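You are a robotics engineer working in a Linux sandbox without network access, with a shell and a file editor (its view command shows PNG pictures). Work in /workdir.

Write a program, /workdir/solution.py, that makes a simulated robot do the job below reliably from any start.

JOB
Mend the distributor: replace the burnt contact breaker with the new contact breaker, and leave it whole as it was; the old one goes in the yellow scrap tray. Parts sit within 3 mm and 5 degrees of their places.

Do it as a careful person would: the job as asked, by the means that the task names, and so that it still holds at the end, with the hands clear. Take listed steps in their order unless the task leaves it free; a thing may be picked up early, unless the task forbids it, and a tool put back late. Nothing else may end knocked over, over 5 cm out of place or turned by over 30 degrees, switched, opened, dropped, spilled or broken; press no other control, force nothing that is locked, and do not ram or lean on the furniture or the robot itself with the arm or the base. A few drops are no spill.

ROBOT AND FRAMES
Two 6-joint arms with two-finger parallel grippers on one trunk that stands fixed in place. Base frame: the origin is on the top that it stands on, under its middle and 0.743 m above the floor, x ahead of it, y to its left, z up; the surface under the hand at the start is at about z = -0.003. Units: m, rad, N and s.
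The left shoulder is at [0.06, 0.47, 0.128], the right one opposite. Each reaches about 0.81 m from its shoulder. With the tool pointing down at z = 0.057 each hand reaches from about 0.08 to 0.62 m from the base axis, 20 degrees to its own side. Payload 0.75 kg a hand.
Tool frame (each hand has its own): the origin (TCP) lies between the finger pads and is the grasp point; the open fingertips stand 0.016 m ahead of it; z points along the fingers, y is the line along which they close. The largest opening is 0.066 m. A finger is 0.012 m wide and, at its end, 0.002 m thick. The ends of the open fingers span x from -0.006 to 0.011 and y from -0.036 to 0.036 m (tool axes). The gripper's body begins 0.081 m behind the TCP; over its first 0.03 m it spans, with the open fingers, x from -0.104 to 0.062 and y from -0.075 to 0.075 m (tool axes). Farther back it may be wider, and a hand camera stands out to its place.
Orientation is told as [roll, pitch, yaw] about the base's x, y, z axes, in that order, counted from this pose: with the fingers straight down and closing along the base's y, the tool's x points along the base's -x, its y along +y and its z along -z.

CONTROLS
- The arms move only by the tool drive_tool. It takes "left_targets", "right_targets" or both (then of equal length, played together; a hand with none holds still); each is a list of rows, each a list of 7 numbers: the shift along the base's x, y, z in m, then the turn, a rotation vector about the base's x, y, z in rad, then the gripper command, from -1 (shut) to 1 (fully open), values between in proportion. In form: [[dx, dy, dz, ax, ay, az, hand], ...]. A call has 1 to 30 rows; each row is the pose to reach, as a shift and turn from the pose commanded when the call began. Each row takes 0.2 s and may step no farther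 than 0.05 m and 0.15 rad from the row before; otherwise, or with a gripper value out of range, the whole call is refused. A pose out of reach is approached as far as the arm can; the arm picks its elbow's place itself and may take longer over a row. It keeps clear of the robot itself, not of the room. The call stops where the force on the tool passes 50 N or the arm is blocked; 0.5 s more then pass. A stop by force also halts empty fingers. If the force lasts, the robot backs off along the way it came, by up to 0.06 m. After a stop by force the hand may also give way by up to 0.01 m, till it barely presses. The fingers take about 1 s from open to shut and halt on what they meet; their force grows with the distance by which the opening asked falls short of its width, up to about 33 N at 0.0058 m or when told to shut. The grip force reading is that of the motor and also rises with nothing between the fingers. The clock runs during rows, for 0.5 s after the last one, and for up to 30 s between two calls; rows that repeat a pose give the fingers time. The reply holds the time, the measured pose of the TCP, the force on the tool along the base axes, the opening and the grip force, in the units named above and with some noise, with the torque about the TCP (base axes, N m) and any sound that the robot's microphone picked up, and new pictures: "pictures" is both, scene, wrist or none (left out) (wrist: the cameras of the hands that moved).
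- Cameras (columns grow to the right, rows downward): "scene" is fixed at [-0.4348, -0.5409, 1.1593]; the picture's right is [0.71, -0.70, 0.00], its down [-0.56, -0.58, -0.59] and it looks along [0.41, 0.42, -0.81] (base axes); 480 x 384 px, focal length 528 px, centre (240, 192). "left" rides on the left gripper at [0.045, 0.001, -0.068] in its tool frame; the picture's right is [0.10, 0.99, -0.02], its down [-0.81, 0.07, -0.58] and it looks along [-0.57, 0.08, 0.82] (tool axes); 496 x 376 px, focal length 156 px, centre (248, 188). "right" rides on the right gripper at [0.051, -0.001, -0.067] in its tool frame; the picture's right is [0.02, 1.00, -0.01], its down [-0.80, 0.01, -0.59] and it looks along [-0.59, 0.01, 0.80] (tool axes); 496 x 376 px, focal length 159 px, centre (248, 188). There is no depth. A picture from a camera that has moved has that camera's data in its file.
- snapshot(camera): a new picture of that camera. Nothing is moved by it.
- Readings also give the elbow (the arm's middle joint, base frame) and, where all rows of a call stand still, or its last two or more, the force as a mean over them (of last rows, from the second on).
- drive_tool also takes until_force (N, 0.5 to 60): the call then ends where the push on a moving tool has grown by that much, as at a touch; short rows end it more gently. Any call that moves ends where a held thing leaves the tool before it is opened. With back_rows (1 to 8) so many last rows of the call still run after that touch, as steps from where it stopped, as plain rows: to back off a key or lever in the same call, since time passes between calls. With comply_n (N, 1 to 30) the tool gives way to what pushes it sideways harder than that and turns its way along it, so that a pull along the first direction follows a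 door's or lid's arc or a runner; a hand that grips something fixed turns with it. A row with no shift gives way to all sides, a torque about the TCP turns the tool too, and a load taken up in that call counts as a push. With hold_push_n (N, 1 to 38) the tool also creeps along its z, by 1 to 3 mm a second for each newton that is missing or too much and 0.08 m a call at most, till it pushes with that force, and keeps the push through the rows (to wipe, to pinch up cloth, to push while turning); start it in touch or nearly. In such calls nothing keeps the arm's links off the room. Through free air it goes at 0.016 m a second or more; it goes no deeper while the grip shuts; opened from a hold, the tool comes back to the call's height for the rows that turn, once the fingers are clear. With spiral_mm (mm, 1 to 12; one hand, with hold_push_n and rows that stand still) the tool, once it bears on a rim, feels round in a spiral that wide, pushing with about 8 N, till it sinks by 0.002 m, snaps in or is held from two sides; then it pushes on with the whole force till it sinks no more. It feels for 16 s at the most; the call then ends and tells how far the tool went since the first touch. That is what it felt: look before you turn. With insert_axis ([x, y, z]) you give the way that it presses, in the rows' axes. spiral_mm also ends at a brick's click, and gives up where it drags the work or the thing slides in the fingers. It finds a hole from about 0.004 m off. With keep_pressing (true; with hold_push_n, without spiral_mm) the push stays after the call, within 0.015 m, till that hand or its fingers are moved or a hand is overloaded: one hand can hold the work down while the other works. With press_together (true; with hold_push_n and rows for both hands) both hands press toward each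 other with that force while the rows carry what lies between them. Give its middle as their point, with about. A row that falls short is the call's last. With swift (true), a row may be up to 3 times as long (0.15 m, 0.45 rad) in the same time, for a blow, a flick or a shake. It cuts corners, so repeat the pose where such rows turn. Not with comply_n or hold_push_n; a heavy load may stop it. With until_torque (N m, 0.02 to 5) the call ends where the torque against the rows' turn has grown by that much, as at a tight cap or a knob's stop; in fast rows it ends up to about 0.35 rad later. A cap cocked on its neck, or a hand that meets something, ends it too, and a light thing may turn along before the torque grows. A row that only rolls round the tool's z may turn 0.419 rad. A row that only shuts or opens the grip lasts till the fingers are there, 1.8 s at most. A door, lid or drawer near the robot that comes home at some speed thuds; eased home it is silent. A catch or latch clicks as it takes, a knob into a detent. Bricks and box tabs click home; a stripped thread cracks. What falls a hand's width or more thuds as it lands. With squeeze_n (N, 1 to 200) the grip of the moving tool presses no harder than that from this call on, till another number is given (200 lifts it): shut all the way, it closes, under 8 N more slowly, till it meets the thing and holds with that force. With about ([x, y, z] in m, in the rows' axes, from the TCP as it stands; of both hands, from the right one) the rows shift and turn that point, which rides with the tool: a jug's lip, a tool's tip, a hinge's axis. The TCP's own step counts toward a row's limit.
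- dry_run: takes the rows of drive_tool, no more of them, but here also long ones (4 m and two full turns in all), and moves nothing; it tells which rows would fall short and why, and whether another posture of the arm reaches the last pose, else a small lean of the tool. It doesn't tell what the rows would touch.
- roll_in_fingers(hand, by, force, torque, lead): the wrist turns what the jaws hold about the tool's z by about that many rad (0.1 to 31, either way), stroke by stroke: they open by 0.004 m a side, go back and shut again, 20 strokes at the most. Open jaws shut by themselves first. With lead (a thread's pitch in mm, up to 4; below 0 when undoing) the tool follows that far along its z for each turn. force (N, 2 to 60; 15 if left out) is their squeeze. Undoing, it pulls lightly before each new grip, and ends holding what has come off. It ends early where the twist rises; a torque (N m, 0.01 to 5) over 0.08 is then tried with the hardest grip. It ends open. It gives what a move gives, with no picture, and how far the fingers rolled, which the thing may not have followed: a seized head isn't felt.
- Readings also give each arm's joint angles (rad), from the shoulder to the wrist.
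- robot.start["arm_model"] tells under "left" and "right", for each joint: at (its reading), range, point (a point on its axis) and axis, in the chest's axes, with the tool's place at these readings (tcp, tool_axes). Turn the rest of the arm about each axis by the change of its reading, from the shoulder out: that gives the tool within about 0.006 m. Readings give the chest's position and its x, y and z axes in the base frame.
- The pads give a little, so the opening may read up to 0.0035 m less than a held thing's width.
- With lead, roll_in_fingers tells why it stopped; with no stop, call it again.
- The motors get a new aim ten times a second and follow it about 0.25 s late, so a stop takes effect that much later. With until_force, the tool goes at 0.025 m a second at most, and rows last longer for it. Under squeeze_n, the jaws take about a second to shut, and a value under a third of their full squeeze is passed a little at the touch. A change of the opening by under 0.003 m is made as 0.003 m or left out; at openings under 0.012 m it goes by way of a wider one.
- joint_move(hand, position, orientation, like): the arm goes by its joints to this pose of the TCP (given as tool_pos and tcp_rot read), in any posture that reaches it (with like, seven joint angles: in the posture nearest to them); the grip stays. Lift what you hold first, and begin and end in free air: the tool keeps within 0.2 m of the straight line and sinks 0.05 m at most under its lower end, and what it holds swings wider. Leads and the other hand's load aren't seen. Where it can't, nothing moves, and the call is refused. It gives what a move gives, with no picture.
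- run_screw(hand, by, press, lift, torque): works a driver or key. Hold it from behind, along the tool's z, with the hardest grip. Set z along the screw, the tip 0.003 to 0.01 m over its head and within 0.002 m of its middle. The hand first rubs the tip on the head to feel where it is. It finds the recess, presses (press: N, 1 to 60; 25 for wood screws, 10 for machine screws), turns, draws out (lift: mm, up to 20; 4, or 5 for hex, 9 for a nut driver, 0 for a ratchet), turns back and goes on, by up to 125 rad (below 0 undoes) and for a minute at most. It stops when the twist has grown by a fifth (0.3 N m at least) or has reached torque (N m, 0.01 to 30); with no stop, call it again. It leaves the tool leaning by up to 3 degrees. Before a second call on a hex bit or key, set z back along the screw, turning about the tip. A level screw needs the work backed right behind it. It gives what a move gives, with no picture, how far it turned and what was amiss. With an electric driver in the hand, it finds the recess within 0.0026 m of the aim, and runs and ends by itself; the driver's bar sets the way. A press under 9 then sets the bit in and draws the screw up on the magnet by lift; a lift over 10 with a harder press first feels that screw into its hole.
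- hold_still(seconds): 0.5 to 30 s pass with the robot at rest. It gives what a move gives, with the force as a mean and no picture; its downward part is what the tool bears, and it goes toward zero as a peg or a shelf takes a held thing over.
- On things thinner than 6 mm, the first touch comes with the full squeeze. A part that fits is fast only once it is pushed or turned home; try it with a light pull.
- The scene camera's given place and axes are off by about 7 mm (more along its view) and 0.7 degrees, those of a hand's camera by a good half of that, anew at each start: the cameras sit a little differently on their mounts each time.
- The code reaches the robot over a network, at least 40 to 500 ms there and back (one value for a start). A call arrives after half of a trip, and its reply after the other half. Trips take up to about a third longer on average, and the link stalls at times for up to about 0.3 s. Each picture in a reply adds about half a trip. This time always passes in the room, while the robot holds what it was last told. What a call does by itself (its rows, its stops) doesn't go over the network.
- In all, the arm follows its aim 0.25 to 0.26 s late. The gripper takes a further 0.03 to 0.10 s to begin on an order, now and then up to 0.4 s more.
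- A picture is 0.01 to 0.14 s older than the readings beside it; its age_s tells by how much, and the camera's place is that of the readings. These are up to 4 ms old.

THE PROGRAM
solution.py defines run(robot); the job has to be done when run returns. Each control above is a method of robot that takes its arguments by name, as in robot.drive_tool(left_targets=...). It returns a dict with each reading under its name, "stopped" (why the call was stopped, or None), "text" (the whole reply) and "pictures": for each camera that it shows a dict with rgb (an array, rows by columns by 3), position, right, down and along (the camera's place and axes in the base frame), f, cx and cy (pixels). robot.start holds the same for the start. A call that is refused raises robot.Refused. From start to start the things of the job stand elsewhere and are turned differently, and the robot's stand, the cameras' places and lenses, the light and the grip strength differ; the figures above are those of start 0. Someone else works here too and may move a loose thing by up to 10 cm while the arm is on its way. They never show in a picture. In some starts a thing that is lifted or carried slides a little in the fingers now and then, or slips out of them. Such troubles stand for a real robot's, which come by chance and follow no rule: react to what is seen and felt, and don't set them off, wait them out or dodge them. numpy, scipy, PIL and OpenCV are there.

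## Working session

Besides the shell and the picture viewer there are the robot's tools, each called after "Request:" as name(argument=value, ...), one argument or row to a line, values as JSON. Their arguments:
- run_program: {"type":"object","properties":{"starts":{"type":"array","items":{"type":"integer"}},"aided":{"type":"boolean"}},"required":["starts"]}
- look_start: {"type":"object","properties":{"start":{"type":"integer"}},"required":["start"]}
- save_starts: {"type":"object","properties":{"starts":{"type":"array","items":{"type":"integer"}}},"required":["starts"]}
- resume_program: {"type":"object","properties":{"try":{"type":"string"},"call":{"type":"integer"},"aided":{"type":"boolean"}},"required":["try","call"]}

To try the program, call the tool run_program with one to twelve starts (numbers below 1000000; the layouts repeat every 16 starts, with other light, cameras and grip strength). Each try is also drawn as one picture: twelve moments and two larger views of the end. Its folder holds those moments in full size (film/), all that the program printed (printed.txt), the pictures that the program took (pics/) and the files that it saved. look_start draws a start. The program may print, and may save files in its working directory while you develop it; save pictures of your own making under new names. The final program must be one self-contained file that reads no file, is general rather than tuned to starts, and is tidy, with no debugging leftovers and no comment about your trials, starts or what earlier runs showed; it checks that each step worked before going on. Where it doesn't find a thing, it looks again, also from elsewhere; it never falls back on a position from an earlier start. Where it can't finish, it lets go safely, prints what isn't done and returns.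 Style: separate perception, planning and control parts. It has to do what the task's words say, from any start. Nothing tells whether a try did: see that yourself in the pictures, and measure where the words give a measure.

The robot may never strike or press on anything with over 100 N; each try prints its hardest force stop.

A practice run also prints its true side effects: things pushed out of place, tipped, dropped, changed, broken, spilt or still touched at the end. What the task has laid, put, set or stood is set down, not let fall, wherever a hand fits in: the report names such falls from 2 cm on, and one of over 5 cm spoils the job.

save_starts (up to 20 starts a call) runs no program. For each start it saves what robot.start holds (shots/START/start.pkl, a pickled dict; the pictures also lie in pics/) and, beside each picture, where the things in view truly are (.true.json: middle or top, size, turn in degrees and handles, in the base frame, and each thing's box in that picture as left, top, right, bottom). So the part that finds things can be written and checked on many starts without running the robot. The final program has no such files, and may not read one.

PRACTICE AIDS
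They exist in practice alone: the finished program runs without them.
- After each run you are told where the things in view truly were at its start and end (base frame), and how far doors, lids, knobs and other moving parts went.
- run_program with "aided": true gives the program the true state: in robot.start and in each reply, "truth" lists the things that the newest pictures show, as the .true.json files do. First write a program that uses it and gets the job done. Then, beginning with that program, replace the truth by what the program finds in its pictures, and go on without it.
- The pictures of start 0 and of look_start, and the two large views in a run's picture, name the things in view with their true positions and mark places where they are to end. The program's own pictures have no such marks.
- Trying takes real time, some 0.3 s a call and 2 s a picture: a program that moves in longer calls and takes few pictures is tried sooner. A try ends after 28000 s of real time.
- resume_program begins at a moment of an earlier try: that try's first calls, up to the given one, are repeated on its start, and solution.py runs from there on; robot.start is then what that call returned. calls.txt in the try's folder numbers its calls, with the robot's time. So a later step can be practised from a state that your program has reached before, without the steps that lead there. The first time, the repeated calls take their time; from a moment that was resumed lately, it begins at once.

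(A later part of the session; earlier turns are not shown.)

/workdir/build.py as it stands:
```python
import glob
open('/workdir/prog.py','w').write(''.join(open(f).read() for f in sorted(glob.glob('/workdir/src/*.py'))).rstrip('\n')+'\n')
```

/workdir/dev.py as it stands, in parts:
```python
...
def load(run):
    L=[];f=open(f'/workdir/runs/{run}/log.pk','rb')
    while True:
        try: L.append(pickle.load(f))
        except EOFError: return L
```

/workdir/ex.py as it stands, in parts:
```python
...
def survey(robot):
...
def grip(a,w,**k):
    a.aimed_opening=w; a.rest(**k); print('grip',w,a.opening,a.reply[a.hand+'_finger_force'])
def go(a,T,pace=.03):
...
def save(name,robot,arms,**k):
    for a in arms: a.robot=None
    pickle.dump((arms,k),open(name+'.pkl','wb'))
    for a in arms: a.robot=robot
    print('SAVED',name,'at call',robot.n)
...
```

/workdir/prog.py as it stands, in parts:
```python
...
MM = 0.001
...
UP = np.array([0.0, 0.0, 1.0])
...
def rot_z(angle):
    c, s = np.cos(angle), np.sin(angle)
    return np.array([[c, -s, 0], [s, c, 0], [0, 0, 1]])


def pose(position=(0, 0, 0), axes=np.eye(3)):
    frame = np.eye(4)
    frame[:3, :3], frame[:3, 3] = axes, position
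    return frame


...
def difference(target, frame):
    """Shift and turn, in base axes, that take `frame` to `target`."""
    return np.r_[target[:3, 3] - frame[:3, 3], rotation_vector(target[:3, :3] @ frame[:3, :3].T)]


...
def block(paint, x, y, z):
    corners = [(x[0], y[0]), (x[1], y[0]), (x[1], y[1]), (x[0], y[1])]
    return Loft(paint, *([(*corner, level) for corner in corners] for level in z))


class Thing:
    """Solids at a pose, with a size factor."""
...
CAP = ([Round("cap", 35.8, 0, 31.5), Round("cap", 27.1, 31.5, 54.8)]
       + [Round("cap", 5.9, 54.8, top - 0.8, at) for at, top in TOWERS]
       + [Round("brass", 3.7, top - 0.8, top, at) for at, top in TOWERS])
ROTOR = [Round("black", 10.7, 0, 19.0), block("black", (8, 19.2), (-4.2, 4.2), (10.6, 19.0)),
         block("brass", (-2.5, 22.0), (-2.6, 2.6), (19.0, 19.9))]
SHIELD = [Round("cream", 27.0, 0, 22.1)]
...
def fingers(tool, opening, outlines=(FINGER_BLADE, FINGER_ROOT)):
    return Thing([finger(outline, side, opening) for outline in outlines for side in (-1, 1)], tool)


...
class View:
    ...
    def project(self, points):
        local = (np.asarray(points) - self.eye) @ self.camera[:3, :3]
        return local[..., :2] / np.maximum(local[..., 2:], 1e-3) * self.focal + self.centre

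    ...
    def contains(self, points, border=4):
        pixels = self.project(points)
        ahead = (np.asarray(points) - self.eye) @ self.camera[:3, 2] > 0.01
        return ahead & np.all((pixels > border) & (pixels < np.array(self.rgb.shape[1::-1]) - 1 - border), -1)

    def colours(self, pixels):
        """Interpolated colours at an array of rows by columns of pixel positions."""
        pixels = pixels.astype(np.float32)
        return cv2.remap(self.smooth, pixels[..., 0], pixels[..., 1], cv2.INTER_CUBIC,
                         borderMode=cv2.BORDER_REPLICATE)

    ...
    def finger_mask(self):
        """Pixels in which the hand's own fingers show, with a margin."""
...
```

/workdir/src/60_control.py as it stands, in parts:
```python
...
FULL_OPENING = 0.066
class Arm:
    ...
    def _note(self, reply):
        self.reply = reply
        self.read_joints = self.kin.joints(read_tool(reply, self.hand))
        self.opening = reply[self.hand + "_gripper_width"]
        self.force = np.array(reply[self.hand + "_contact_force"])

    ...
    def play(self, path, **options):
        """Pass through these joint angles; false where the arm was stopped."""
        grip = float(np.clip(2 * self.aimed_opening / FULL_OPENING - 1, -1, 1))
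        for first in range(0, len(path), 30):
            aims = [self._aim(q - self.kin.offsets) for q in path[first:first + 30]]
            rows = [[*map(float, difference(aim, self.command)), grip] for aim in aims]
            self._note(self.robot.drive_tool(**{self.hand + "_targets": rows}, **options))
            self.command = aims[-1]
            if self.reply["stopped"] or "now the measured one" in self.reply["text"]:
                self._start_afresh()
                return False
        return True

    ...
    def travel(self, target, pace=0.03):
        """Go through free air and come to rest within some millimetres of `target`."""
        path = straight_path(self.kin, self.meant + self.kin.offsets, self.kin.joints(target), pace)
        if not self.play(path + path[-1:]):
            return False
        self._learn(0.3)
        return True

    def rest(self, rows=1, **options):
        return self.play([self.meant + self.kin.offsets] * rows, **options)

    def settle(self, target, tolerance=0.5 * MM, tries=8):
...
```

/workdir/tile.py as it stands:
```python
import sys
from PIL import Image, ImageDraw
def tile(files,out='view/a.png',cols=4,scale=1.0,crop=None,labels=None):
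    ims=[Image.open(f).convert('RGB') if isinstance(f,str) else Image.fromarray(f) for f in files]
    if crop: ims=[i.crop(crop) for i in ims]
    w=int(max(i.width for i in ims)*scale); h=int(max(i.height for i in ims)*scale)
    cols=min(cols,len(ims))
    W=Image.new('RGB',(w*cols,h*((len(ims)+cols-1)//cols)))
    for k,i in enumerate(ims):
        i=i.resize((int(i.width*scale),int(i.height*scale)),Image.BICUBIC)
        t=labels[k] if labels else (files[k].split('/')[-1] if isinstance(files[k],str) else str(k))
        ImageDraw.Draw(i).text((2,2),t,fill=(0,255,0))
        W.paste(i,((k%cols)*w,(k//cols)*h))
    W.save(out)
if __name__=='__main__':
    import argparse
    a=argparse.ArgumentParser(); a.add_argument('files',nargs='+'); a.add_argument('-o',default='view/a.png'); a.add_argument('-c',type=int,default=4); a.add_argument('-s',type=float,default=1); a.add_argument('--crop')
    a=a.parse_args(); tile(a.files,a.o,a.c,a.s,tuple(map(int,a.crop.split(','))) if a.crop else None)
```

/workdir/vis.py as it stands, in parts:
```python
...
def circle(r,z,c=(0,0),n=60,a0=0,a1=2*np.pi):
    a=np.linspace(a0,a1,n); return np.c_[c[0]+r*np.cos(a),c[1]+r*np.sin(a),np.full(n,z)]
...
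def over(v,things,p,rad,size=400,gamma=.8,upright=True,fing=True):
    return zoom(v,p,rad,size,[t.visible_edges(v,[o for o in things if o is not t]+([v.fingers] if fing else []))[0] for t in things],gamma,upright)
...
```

View /workdir/view/a.png

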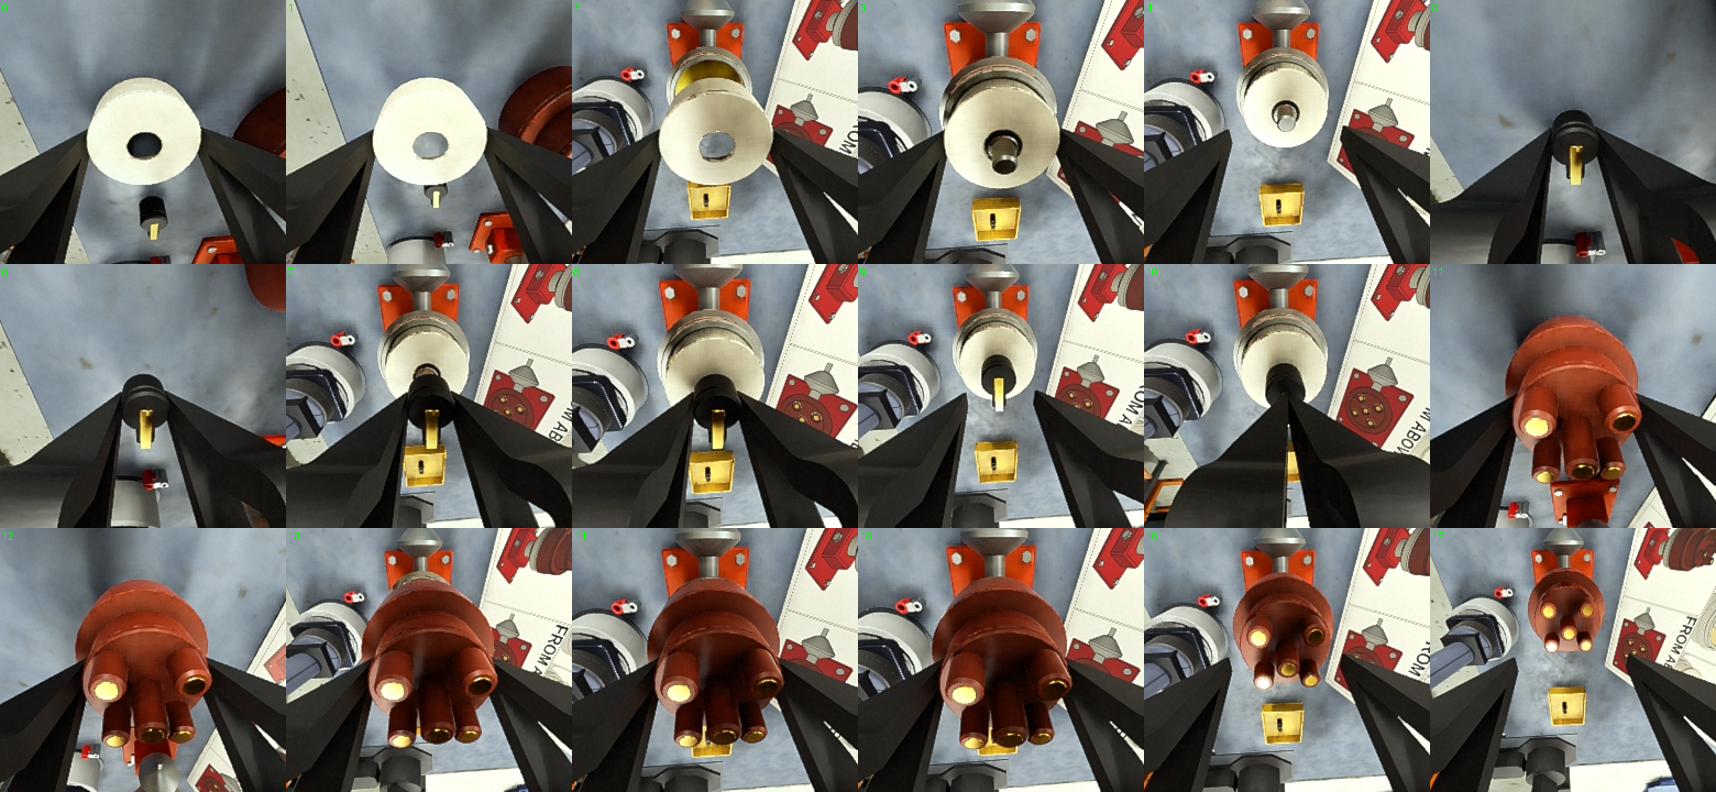

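View /workdir/view/b.png

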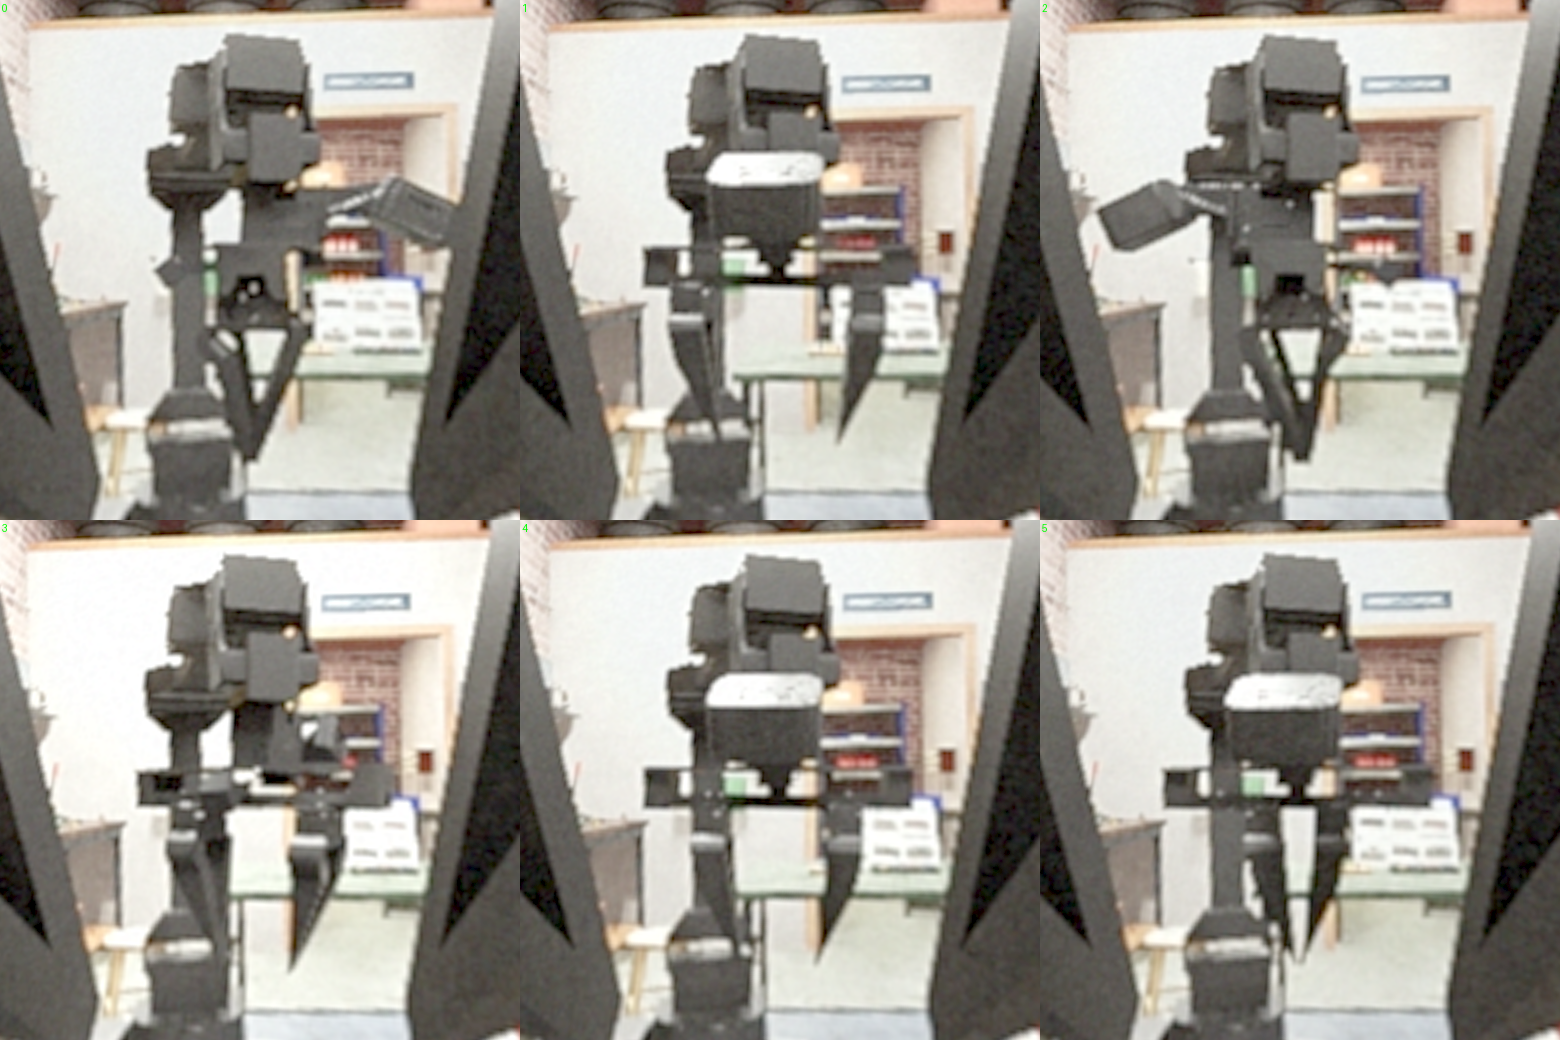

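```bash
cd /workdir
cat > t7.py <<'E'
from vis import *
arms,k=pickle.load(open('runs/012_start6/s5.pkl','rb'))
H=[block('k',(-22,22),(-75,75),(-104,-81)),block('k',(-30,30),(-28,28),(-150,-104)),block('k',(-112,-30),(-24,24),(-146,-105)),block('k',(-35,35),(-35,35),(-225,-150))]
ims=[]
for v,T,w,q in [k['VG'][i] for i in (0,1,2)]:
    e=arms[0].kin.nominal_mount[:3,3]/MM; print(e)
    C=block('k',(e[0]-6,e[0]+18),(-10,10),(e[2]-20,e[2]+4))
    ims.append(over(v,[Thing(H+[C],T),fingers(T,w)],T[:3,3]+UP*.09,.14,620,gamma=.55))
tile(ims,out='view/b.png',cols=3)
s=k['body'].scale; VT=k['VT']; VH=k['VH']; t=k['table']
ims=[]
for shape,p,V,r in ((SHIELD,[20.11,283.09,-1.76],VT[:2]+VH[:1],.042),(ROTOR,[30.54,190.19,-2.22],VT[3:5]+VH[5:6],.026),(CAP,[126.43,270.9,-1.11],VT[6:8]+VH[11:12],.065)):
    th=Thing(shape,pose(np.array(p)*MM,rot_z(-np.pi/2)),s)
    ims+=[over(v,[th],th.position+UP*(.04 if shape is CAP else .012),r,500,gamma=2 if shape is SHIELD else .6) for v in V]
tile(ims,cols=3)
E
python t7.py
```

```text
[ 57.85  -2.66 -73.63]
[ 57.85  -2.66 -73.63]
[ 57.85  -2.66 -73.63]
```

View /workdir/view/a.png

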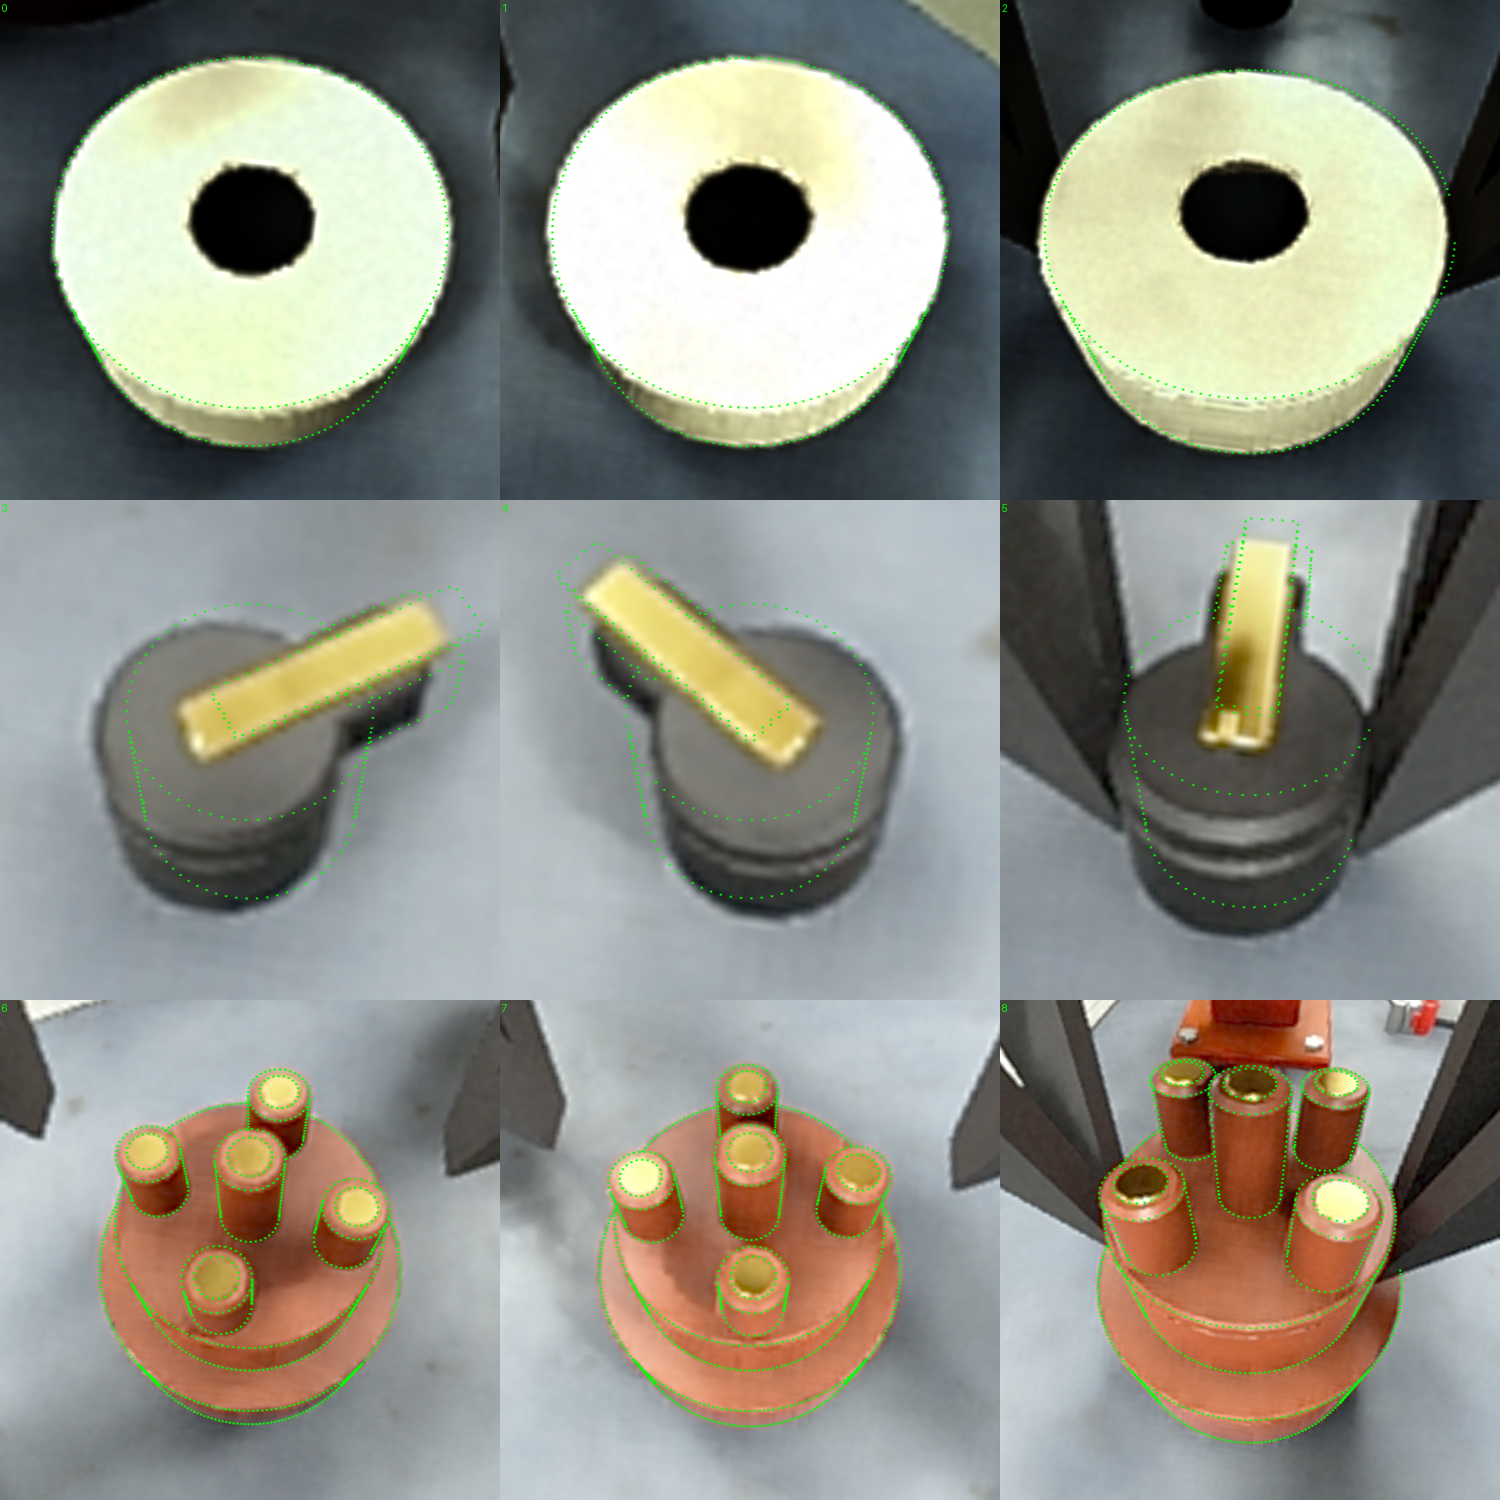

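View /workdir/view/b.png

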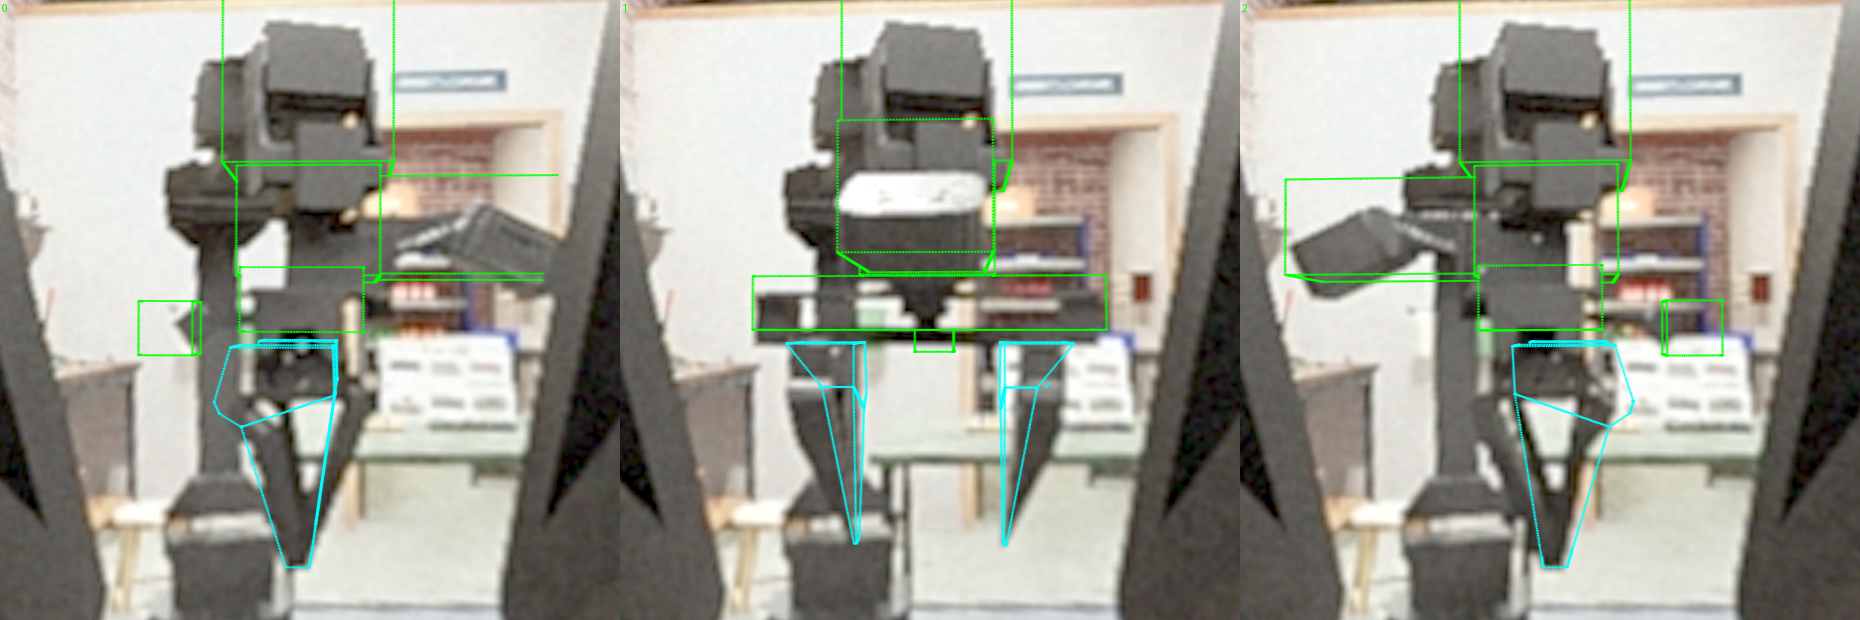

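```bash
cd /workdir
python - <<'E'
s=open('src/60_control.py').read()
s=s.replace("path + path[-1:])","path + 2 * path[-1:])")
s=s.replace('''    def rest(self, rows=1, **options):
        return self.play([self.meant + self.kin.offsets] * rows, **options)
''','''    def _drive(self, steps, **options):
        grip = float(np.clip(2 * self.aimed_opening / FULL_OPENING - 1, -1, 1))
        rows = [[*map(float, step), grip] for step in steps]
        self._note(self.robot.drive_tool(**{self.hand + "_targets": rows}, **options))

    def grip(self, opening, **options):
        self.aimed_opening = min(opening, FULL_OPENING)
        self._drive(np.zeros((3, 6)), **options)
''')
s=s.replace('''        grip = float(np.clip(2 * self.aimed_opening / FULL_OPENING - 1, -1, 1))
        for first''','''        for first''').replace('''            rows = [[*map(float, difference(aim, self.command)), grip] for aim in aims]
            self._note(self.robot.drive_tool(**{self.hand + "_targets": rows}, **options))
''','''            self._drive([difference(aim, self.command) for aim in aims], **options)
''')
open('src/60_control.py','w').write(s)
s=open('ex.py').read()
s=s.replace("a.aimed_opening=w; a.rest(**k);","a.grip(w,**k);")
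open('ex.py','w').write(s)
E
python build.py
cat > solution.py <<'E'
import sys; sys.path.insert(0,'/workdir')
from ex import *
@wrap_run
def run(robot):
    robot.truth.setdefault('distributor cap',dict(centre=[0,0,0],foot_top_z=[0,0]))
    A,B,cal=survey(robot)
    save('s0',robot,(A,B),V=cal.views,cloud=cal.cloud,truth=robot.truth)
E
```

```text
(no output)
```

Request:
run_program(
  starts=[32,33,34,35,36,37,38,39],
  aided=true,
)

```text
start 32: the program ran to its end; ended at 127 s after 64 calls; force stops 0; side effects: none; picture: runs/013_start32/film.png
truly, at the start (base frame, m): contact breaker middle [0.006, -0.133, 0.005], turned -175.0 degrees; distributor cap middle [0.114, 0.064, 0.123], turned -89.0 degrees; yellow scrap tray top [0.147, -0.219, 0.001], turned -98.0 degrees; distributor leaflet middle [0.314, 0.116, 0.128], turned -85.0 degrees; scrap tray middle [0.147, -0.219, 0.01], turned -98.0 degrees; mainshaft leaflet middle [0.549, 0.095, 0.128], turned 95.0 degrees
truly, at the end (base frame, m): contact breaker middle [0.006, -0.133, 0.005], turned -175.0 degrees; distributor cap middle [0.114, 0.064, 0.123], turned -89.0 degrees; yellow scrap tray top [0.147, -0.219, 0.001], turned -98.0 degrees; scrap tray middle [0.147, -0.219, 0.01], turned -98.0 degrees; distributor leaflet middle [0.314, 0.116, 0.128], turned -85.0 degrees
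None real 81 s

start 33: the program ran to its end; ended at 109 s after 64 calls; force stops 0; side effects: none; picture: runs/013_start33/film.png
truly, at the start (base frame, m): contact breaker middle [0.014, -0.219, 0.002], turned 69.0 degrees; distributor cap middle [0.148, 0.026, 0.132], turned -91.0 degrees; yellow scrap tray top [0.179, -0.251, -0.002], turned -103.0 degrees; scrap tray middle [0.179, -0.251, 0.007], turned -103.0 degrees
truly, at the end (base frame, m): contact breaker middle [0.014, -0.219, 0.002], turned 69.0 degrees; distributor cap middle [0.148, 0.026, 0.132], turned -91.0 degrees; yellow scrap tray top [0.179, -0.251, -0.002], turned -103.0 degrees; scrap tray middle [0.179, -0.251, 0.007], turned -103.0 degrees; distributor leaflet middle [0.359, 0.054, 0.121], turned -87.0 degrees
None real 71 s

start 34: the program ran to its end; ended at 130 s after 64 calls; force stops 0; side effects: none; picture: runs/013_start34/film.png
truly, at the start (base frame, m): contact breaker middle [0.016, -0.123, 0.002], turned 135.0 degrees; distributor cap middle [0.137, 0.08, 0.132], turned -85.0 degrees; yellow scrap tray top [0.157, -0.193, -0.002], turned -99.0 degrees; distributor leaflet middle [0.349, 0.066, 0.118], turned -92.0 degrees; scrap tray middle [0.157, -0.193, 0.007], turned -99.0 degrees; mainshaft leaflet middle [0.558, 0.135, 0.118], turned 88.0 degrees
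truly, at the end (base frame, m): contact breaker middle [0.016, -0.123, 0.002], turned 135.0 degrees; distributor cap middle [0.137, 0.08, 0.132], turned -85.0 degrees; yellow scrap tray top [0.157, -0.193, -0.002], turned -99.0 degrees; scrap tray middle [0.157, -0.193, 0.007], turned -99.0 degrees; distributor leaflet middle [0.349, 0.066, 0.118], turned -92.0 degrees
None real 80 s

start 35: the program ran to its end; ended at 115 s after 64 calls; force stops 0; side effects: none; picture: runs/013_start35/film.png
truly, at the start (base frame, m): contact breaker middle [0.018, -0.106, 0.007], turned -134.0 degrees; distributor cap middle [0.12, -0.028, 0.134], turned -89.0 degrees; yellow scrap tray top [0.166, -0.285, 0.002], turned -95.0 degrees; scrap tray middle [0.166, -0.285, 0.01], turned -95.0 degrees
truly, at the end (base frame, m): contact breaker middle [0.018, -0.106, 0.007], turned -134.0 degrees; distributor cap middle [0.12, -0.028, 0.134], turned -89.0 degrees; yellow scrap tray top [0.166, -0.285, 0.002], turned -95.0 degrees; scrap tray middle [0.166, -0.285, 0.01], turned -95.0 degrees; distributor leaflet middle [0.305, 0.076, 0.136], turned -86.0 degrees
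None real 75 s

start 36: the program ran to its end; ended at 125 s after 64 calls; force stops 0; side effects: none; picture: runs/013_start36/film.png
truly, at the start (base frame, m): contact breaker middle [0.047, 0.082, 0.01], turned 55.0 degrees; distributor cap middle [0.114, 0.022, 0.147], turned -92.0 degrees; yellow scrap tray top [0.036, -0.207, 0.004], turned -77.0 degrees; distributor leaflet middle [0.304, 0.024, 0.135], turned -99.0 degrees; mainshaft leaflet middle [0.55, 0.011, 0.135], turned 88.0 degrees; scrap tray middle [0.036, -0.207, 0.012], turned -77.0 degrees
truly, at the end (base frame, m): contact breaker middle [0.047, 0.082, 0.01], turned 55.0 degrees; distributor cap middle [0.114, 0.022, 0.147], turned -92.0 degrees; yellow scrap tray top [0.036, -0.207, 0.004], turned -77.0 degrees; scrap tray middle [0.036, -0.207, 0.012], turned -77.0 degrees
None real 78 s

start 37: the program ran to its end; ended at 119 s after 64 calls; force stops 0; side effects: none; picture: runs/013_start37/film.png
truly, at the start (base frame, m): contact breaker middle [0.208, -0.047, 0.008], turned 27.0 degrees; distributor cap middle [0.135, 0.011, 0.144], turned -86.0 degrees; yellow scrap tray top [0.193, -0.262, 0.003], turned -93.0 degrees; distributor leaflet middle [0.345, -0.002, 0.128], turned -88.0 degrees; scrap tray middle [0.193, -0.262, 0.012], turned -93.0 degrees
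truly, at the end (base frame, m): contact breaker middle [0.208, -0.047, 0.008], turned 27.0 degrees; distributor cap middle [0.135, 0.011, 0.144], turned -86.0 degrees; yellow scrap tray top [0.193, -0.262, 0.003], turned -93.0 degrees; scrap tray middle [0.193, -0.262, 0.012], turned -93.0 degrees
None real 73 s

start 38: the program ran to its end; ended at 113 s after 64 calls; force stops 0; side effects: none; picture: runs/013_start38/film.png
truly, at the start (base frame, m): contact breaker middle [0.045, 0.059, 0.007], turned 3.0 degrees; distributor cap middle [0.142, 0.056, 0.14], turned -90.0 degrees; yellow scrap tray top [0.139, -0.22, 0.002], turned -91.0 degrees; distributor leaflet middle [0.336, 0.087, 0.122], turned -95.0 degrees; scrap tray middle [0.139, -0.22, 0.01], turned -91.0 degrees; mainshaft leaflet middle [0.606, 0.055, 0.122], turned 91.0 degrees
truly, at the end (base frame, m): contact breaker middle [0.045, 0.059, 0.007], turned 3.0 degrees; distributor cap middle [0.142, 0.056, 0.14], turned -90.0 degrees; yellow scrap tray top [0.139, -0.22, 0.002], turned -91.0 degrees; scrap tray middle [0.139, -0.22, 0.01], turned -91.0 degrees; distributor leaflet middle [0.336, 0.087, 0.122], turned -95.0 degrees
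None real 72 s

start 39: the program ran to its end; ended at 120 s after 64 calls; force stops 0; side effects: none; picture: runs/013_start39/film.png
truly, at the start (base frame, m): contact breaker middle [0.171, 0.11, 0.003], turned -116.0 degrees; distributor cap middle [0.096, 0.056, 0.13], turned -90.0 degrees; yellow scrap tray top [0.131, -0.111, -0.001], turned -3.0 degrees; distributor leaflet middle [0.314, -0.004, 0.126], turned -91.0 degrees; mainshaft leaflet middle [0.532, 0.053, 0.126], turned 90.0 degrees
truly, at the end (base frame, m): contact breaker middle [0.171, 0.11, 0.003], turned -116.0 degrees; distributor cap middle [0.096, 0.056, 0.13], turned -90.0 degrees; yellow scrap tray top [0.131, -0.111, -0.001], turned -3.0 degrees; scrap tray middle [0.131, -0.111, 0.007], turned -3.0 degrees
None real 75 s
```

Request:
run_program(
  starts=[40,41,42,43,44,45,46,47],
  aided=true,
)

```text
start 40: the program ran to its end; ended at 118 s after 64 calls; force stops 0; side effects: none; picture: runs/014_start40/film.png
truly, at the start (base frame, m): contact breaker middle [0.192, -0.02, 0.0], turned 101.0 degrees; distributor cap middle [0.13, 0.079, 0.128], turned -90.0 degrees; yellow scrap tray top [0.162, -0.17, -0.005], turned -97.0 degrees; distributor leaflet middle [0.354, 0.081, 0.122], turned -90.0 degrees; mainshaft leaflet middle [0.573, 0.06, 0.122], turned 90.0 degrees
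truly, at the end (base frame, m): contact breaker middle [0.192, -0.02, 0.0], turned 101.0 degrees; distributor cap middle [0.13, 0.079, 0.128], turned -90.0 degrees; yellow scrap tray top [0.162, -0.17, -0.005], turned -97.0 degrees; scrap tray middle [0.162, -0.17, 0.003], turned -97.0 degrees; distributor leaflet middle [0.354, 0.081, 0.122], turned -90.0 degrees
None real 74 s

start 41: the program ran to its end; ended at 119 s after 64 calls; force stops 0; side effects: none; picture: runs/014_start41/film.png
truly, at the start (base frame, m): contact breaker middle [0.185, 0.156, 0.004], turned -152.0 degrees; distributor cap middle [0.112, 0.074, 0.125], turned -95.0 degrees; yellow scrap tray top [0.06, -0.13, -0.001], turned 177.0 degrees
truly, at the end (base frame, m): contact breaker middle [0.185, 0.156, 0.004], turned -152.0 degrees; distributor cap middle [0.112, 0.074, 0.125], turned -95.0 degrees; yellow scrap tray top [0.06, -0.13, -0.001], turned 177.0 degrees; scrap tray middle [0.06, -0.13, 0.008], turned 177.0 degrees
None real 74 s

start 42: the program ran to its end; ended at 116 s after 64 calls; force stops 0; side effects: none; picture: runs/014_start42/film.png
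truly, at the start (base frame, m): contact breaker middle [0.134, -0.15, 0.005], turned 138.0 degrees; distributor cap middle [0.116, 0.023, 0.126], turned -92.0 degrees; yellow scrap tray top [0.134, -0.244, 0.0], turned -94.0 degrees; distributor leaflet middle [0.318, -0.11, 0.119], turned -99.0 degrees; scrap tray middle [0.134, -0.244, 0.009], turned -94.0 degrees
truly, at the end (base frame, m): contact breaker middle [0.134, -0.15, 0.005], turned 138.0 degrees; distributor cap middle [0.116, 0.023, 0.126], turned -92.0 degrees; yellow scrap tray top [0.134, -0.244, 0.0], turned -94.0 degrees; scrap tray middle [0.134, -0.244, 0.009], turned -94.0 degrees; distributor leaflet middle [0.318, -0.11, 0.119], turned -99.0 degrees
None real 72 s

start 43: the program ran to its end; ended at 119 s after 64 calls; force stops 0; side effects: none; picture: runs/014_start43/film.png
truly, at the start (base frame, m): contact breaker middle [0.086, -0.093, -0.001], turned 46.0 degrees; distributor cap middle [0.121, 0.077, 0.124], turned -88.0 degrees; yellow scrap tray top [0.162, -0.193, -0.006], turned -92.0 degrees; distributor leaflet middle [0.326, -0.011, 0.129], turned -83.0 degrees; scrap tray middle [0.162, -0.193, 0.003], turned -92.0 degrees; mainshaft leaflet middle [0.557, 0.091, 0.129], turned 92.0 degrees
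truly, at the end (base frame, m): contact breaker middle [0.086, -0.093, -0.001], turned 46.0 degrees; distributor cap middle [0.121, 0.077, 0.124], turned -88.0 degrees; yellow scrap tray top [0.162, -0.193, -0.006], turned -92.0 degrees; scrap tray middle [0.162, -0.193, 0.003], turned -92.0 degrees
None real 76 s

start 44: the simulator could not run this start; take another

start 45: the program ran to its end; ended at 133 s after 64 calls; force stops 0; side effects: none; picture: runs/014_start45/film.png
truly, at the start (base frame, m): contact breaker middle [0.076, -0.092, 0.001], turned -20.0 degrees; distributor cap middle [0.143, 0.07, 0.122], turned -95.0 degrees; yellow scrap tray top [0.087, -0.174, -0.004], turned 10.0 degrees; distributor leaflet middle [0.369, 0.166, 0.119], turned -93.0 degrees; scrap tray middle [0.087, -0.174, 0.004], turned 10.0 degrees; mainshaft leaflet middle [0.578, 0.032, 0.119], turned 85.0 degrees
truly, at the end (base frame, m): contact breaker middle [0.076, -0.092, 0.001], turned -20.0 degrees; distributor cap middle [0.143, 0.07, 0.122], turned -95.0 degrees; yellow scrap tray top [0.087, -0.174, -0.004], turned 10.0 degrees; distributor leaflet middle [0.369, 0.166, 0.119], turned -93.0 degrees; scrap tray middle [0.087, -0.174, 0.004], turned 10.0 degrees
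None real 79 s

start 46: the program ran to its end; ended at 123 s after 64 calls; force stops 0; side effects: none; picture: runs/014_start46/film.png
truly, at the start (base frame, m): contact breaker middle [0.07, -0.075, 0.004], turned 112.0 degrees; distributor cap middle [0.123, 0.04, 0.125], turned -91.0 degrees; yellow scrap tray top [0.154, -0.236, -0.001], turned -102.0 degrees; distributor leaflet middle [0.306, 0.073, 0.123], turned -97.0 degrees; scrap tray middle [0.154, -0.236, 0.007], turned -102.0 degrees; mainshaft leaflet middle [0.559, 0.031, 0.123], turned 89.0 degrees
truly, at the end (base frame, m): contact breaker middle [0.07, -0.075, 0.004], turned 112.0 degrees; distributor cap middle [0.123, 0.04, 0.125], turned -91.0 degrees; yellow scrap tray top [0.154, -0.236, -0.001], turned -102.0 degrees; scrap tray middle [0.154, -0.236, 0.007], turned -102.0 degrees; distributor leaflet middle [0.306, 0.073, 0.123], turned -97.0 degrees
None real 75 s

start 47: the program ran to its end; ended at 132 s after 64 calls; force stops 0; side effects: none; picture: runs/014_start47/film.png
truly, at the start (base frame, m): contact breaker middle [0.091, 0.214, 0.007], turned 105.0 degrees; distributor cap middle [0.1, 0.064, 0.129], turned -85.0 degrees; yellow scrap tray top [0.076, -0.168, 0.002], turned -174.0 degrees; distributor leaflet middle [0.323, 0.048, 0.131], turned -85.0 degrees; mainshaft leaflet middle [0.535, 0.105, 0.131], turned 95.0 degrees
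truly, at the end (base frame, m): contact breaker middle [0.091, 0.214, 0.007], turned 105.0 degrees; distributor cap middle [0.1, 0.064, 0.129], turned -85.0 degrees; yellow scrap tray top [0.076, -0.168, 0.002], turned -174.0 degrees; scrap tray middle [0.076, -0.168, 0.011], turned -174.0 degrees; distributor leaflet middle [0.323, 0.048, 0.131], turned -85.0 degrees
None real 78 s
```

```bash
cd /workdir; cat >> vis.py <<'E'
def surveys():
    import glob
    for f in sorted(glob.glob('/workdir/runs/01[345]_start*/s0.pkl'),key=lambda f:int(f.split('start')[1].split('/')[0])):
        arms,k=pickle.load(open(f,'rb')); yield int(f.split('start')[1].split('/')[0]),arms,k
E
cat > t7.py <<'E'
from vis import *
ims=[];lab=[]
for n,arms,k in surveys():
    V=k['V']; c=k['cloud']; T=k['truth']
    near=c[(abs(c[:,2])<.03)&(c[:,0]<.3)&(c[:,0]>-.03)&(abs(c[:,1])<.35)]; z=np.median(near[:,2])
    X,Y=np.meshgrid(np.arange(.36,-.1,-.002),np.arange(.44,-.44,-.002),indexing='ij'); P=np.stack([X,Y,0*X+z],-1)
    S=[]
    for v in V:
        uv=v.project(P); col=v.colours(uv); ok=v.contains(P)&(cv2.remap(np.uint8(v.finger_mask()),*np.float32(uv).transpose(2,0,1),0)==0)&(np.linalg.norm(P-v.eye,axis=-1)<1.6*(v.eye[2]-z))
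        col[~ok]=np.nan; S.append(col)
    im=np.nan_to_num(np.nanmedian(S,0)).clip(0,255).astype(np.uint8)
    for p in c:
        if p[2]>z+.01: cv2.circle(im,(int((.44-p[1])/.002),int((.36-p[0])/.002)),1,(0,255,0) if p[2]<.1 else (255,0,255),-1)
    ims.append(im); lab.append(str(n)); print(n,len(c),len(near),'z %.1f true %.1f'%(z*1000,T['contact breaker']['foot_top_z'][0]*1000),T['scrap tray']['size'],T['distributor cap']['size'],T.get('distributor leaflet',{}).get('size'),T.get('distributor leaflet',{}).get('tilt'))
tile(ims,cols=4,labels=lab)
E
python t7.py 2>&1 | grep -v -i warn
```

```text
  im=np.nan_to_num(np.nanmedian(S,0)).clip(0,255).astype(np.uint8)
32 333 40 z 17.9 true -3.0 [0.111, 0.088, 0.026] [0.075, 0.075, 0.078] [0.416, 0.191, 0.263] 0
33 203 43 z -0.2 true -7.0 [0.121, 0.094, 0.027] [0.082, 0.082, 0.085] [0.404, 0.185, 0.255] 0
34 250 33 z 17.4 true -7.0 [0.12, 0.09, 0.027] [0.082, 0.082, 0.086] [0.396, 0.182, 0.25] 0
35 301 34 z 17.1 true -2.0 [0.129, 0.09, 0.024] [0.08, 0.08, 0.084] [0.435, 0.2, 0.275] 0
36 336 33 z 19.8 true 0.0 [0.116, 0.094, 0.024] [0.087, 0.087, 0.091] [0.427, 0.196, 0.27] 0
37 230 24 z 14.8 true -1.0 [0.124, 0.085, 0.027] [0.086, 0.086, 0.09] [0.409, 0.188, 0.259] 0
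38 198 32 z 1.4 true -2.0 [0.12, 0.09, 0.025] [0.084, 0.084, 0.088] [0.395, 0.181, 0.25] 0
39 342 44 z 13.0 true -6.0 [0.118, 0.088, 0.026] [0.081, 0.081, 0.084] [0.416, 0.191, 0.263] 0
40 352 42 z 8.8 true -9.0 [0.129, 0.097, 0.025] [0.081, 0.081, 0.085] [0.416, 0.191, 0.263] 0
41 238 29 z 9.6 true -5.0 [0.125, 0.097, 0.025] [0.077, 0.077, 0.08] [0.425, 0.195, 0.268] 0
42 259 31 z 12.8 true -4.0 [0.118, 0.096, 0.025] [0.077, 0.077, 0.08] [0.389, 0.179, 0.246] 0
43 302 34 z 8.4 true -9.0 [0.128, 0.089, 0.024] [0.079, 0.079, 0.082] [0.439, 0.201, 0.277] 0
45 201 36 z 6.7 true -8.0 [0.116, 0.096, 0.025] [0.077, 0.077, 0.081] [0.404, 0.185, 0.255] 0
46 296 33 z 19.9 true -5.0 [0.124, 0.09, 0.024] [0.077, 0.077, 0.08] [0.405, 0.186, 0.256] 0
47 274 26 z 20.4 true -2.0 [0.114, 0.085, 0.024] [0.078, 0.078, 0.081] [0.42, 0.192, 0.265] 0
```

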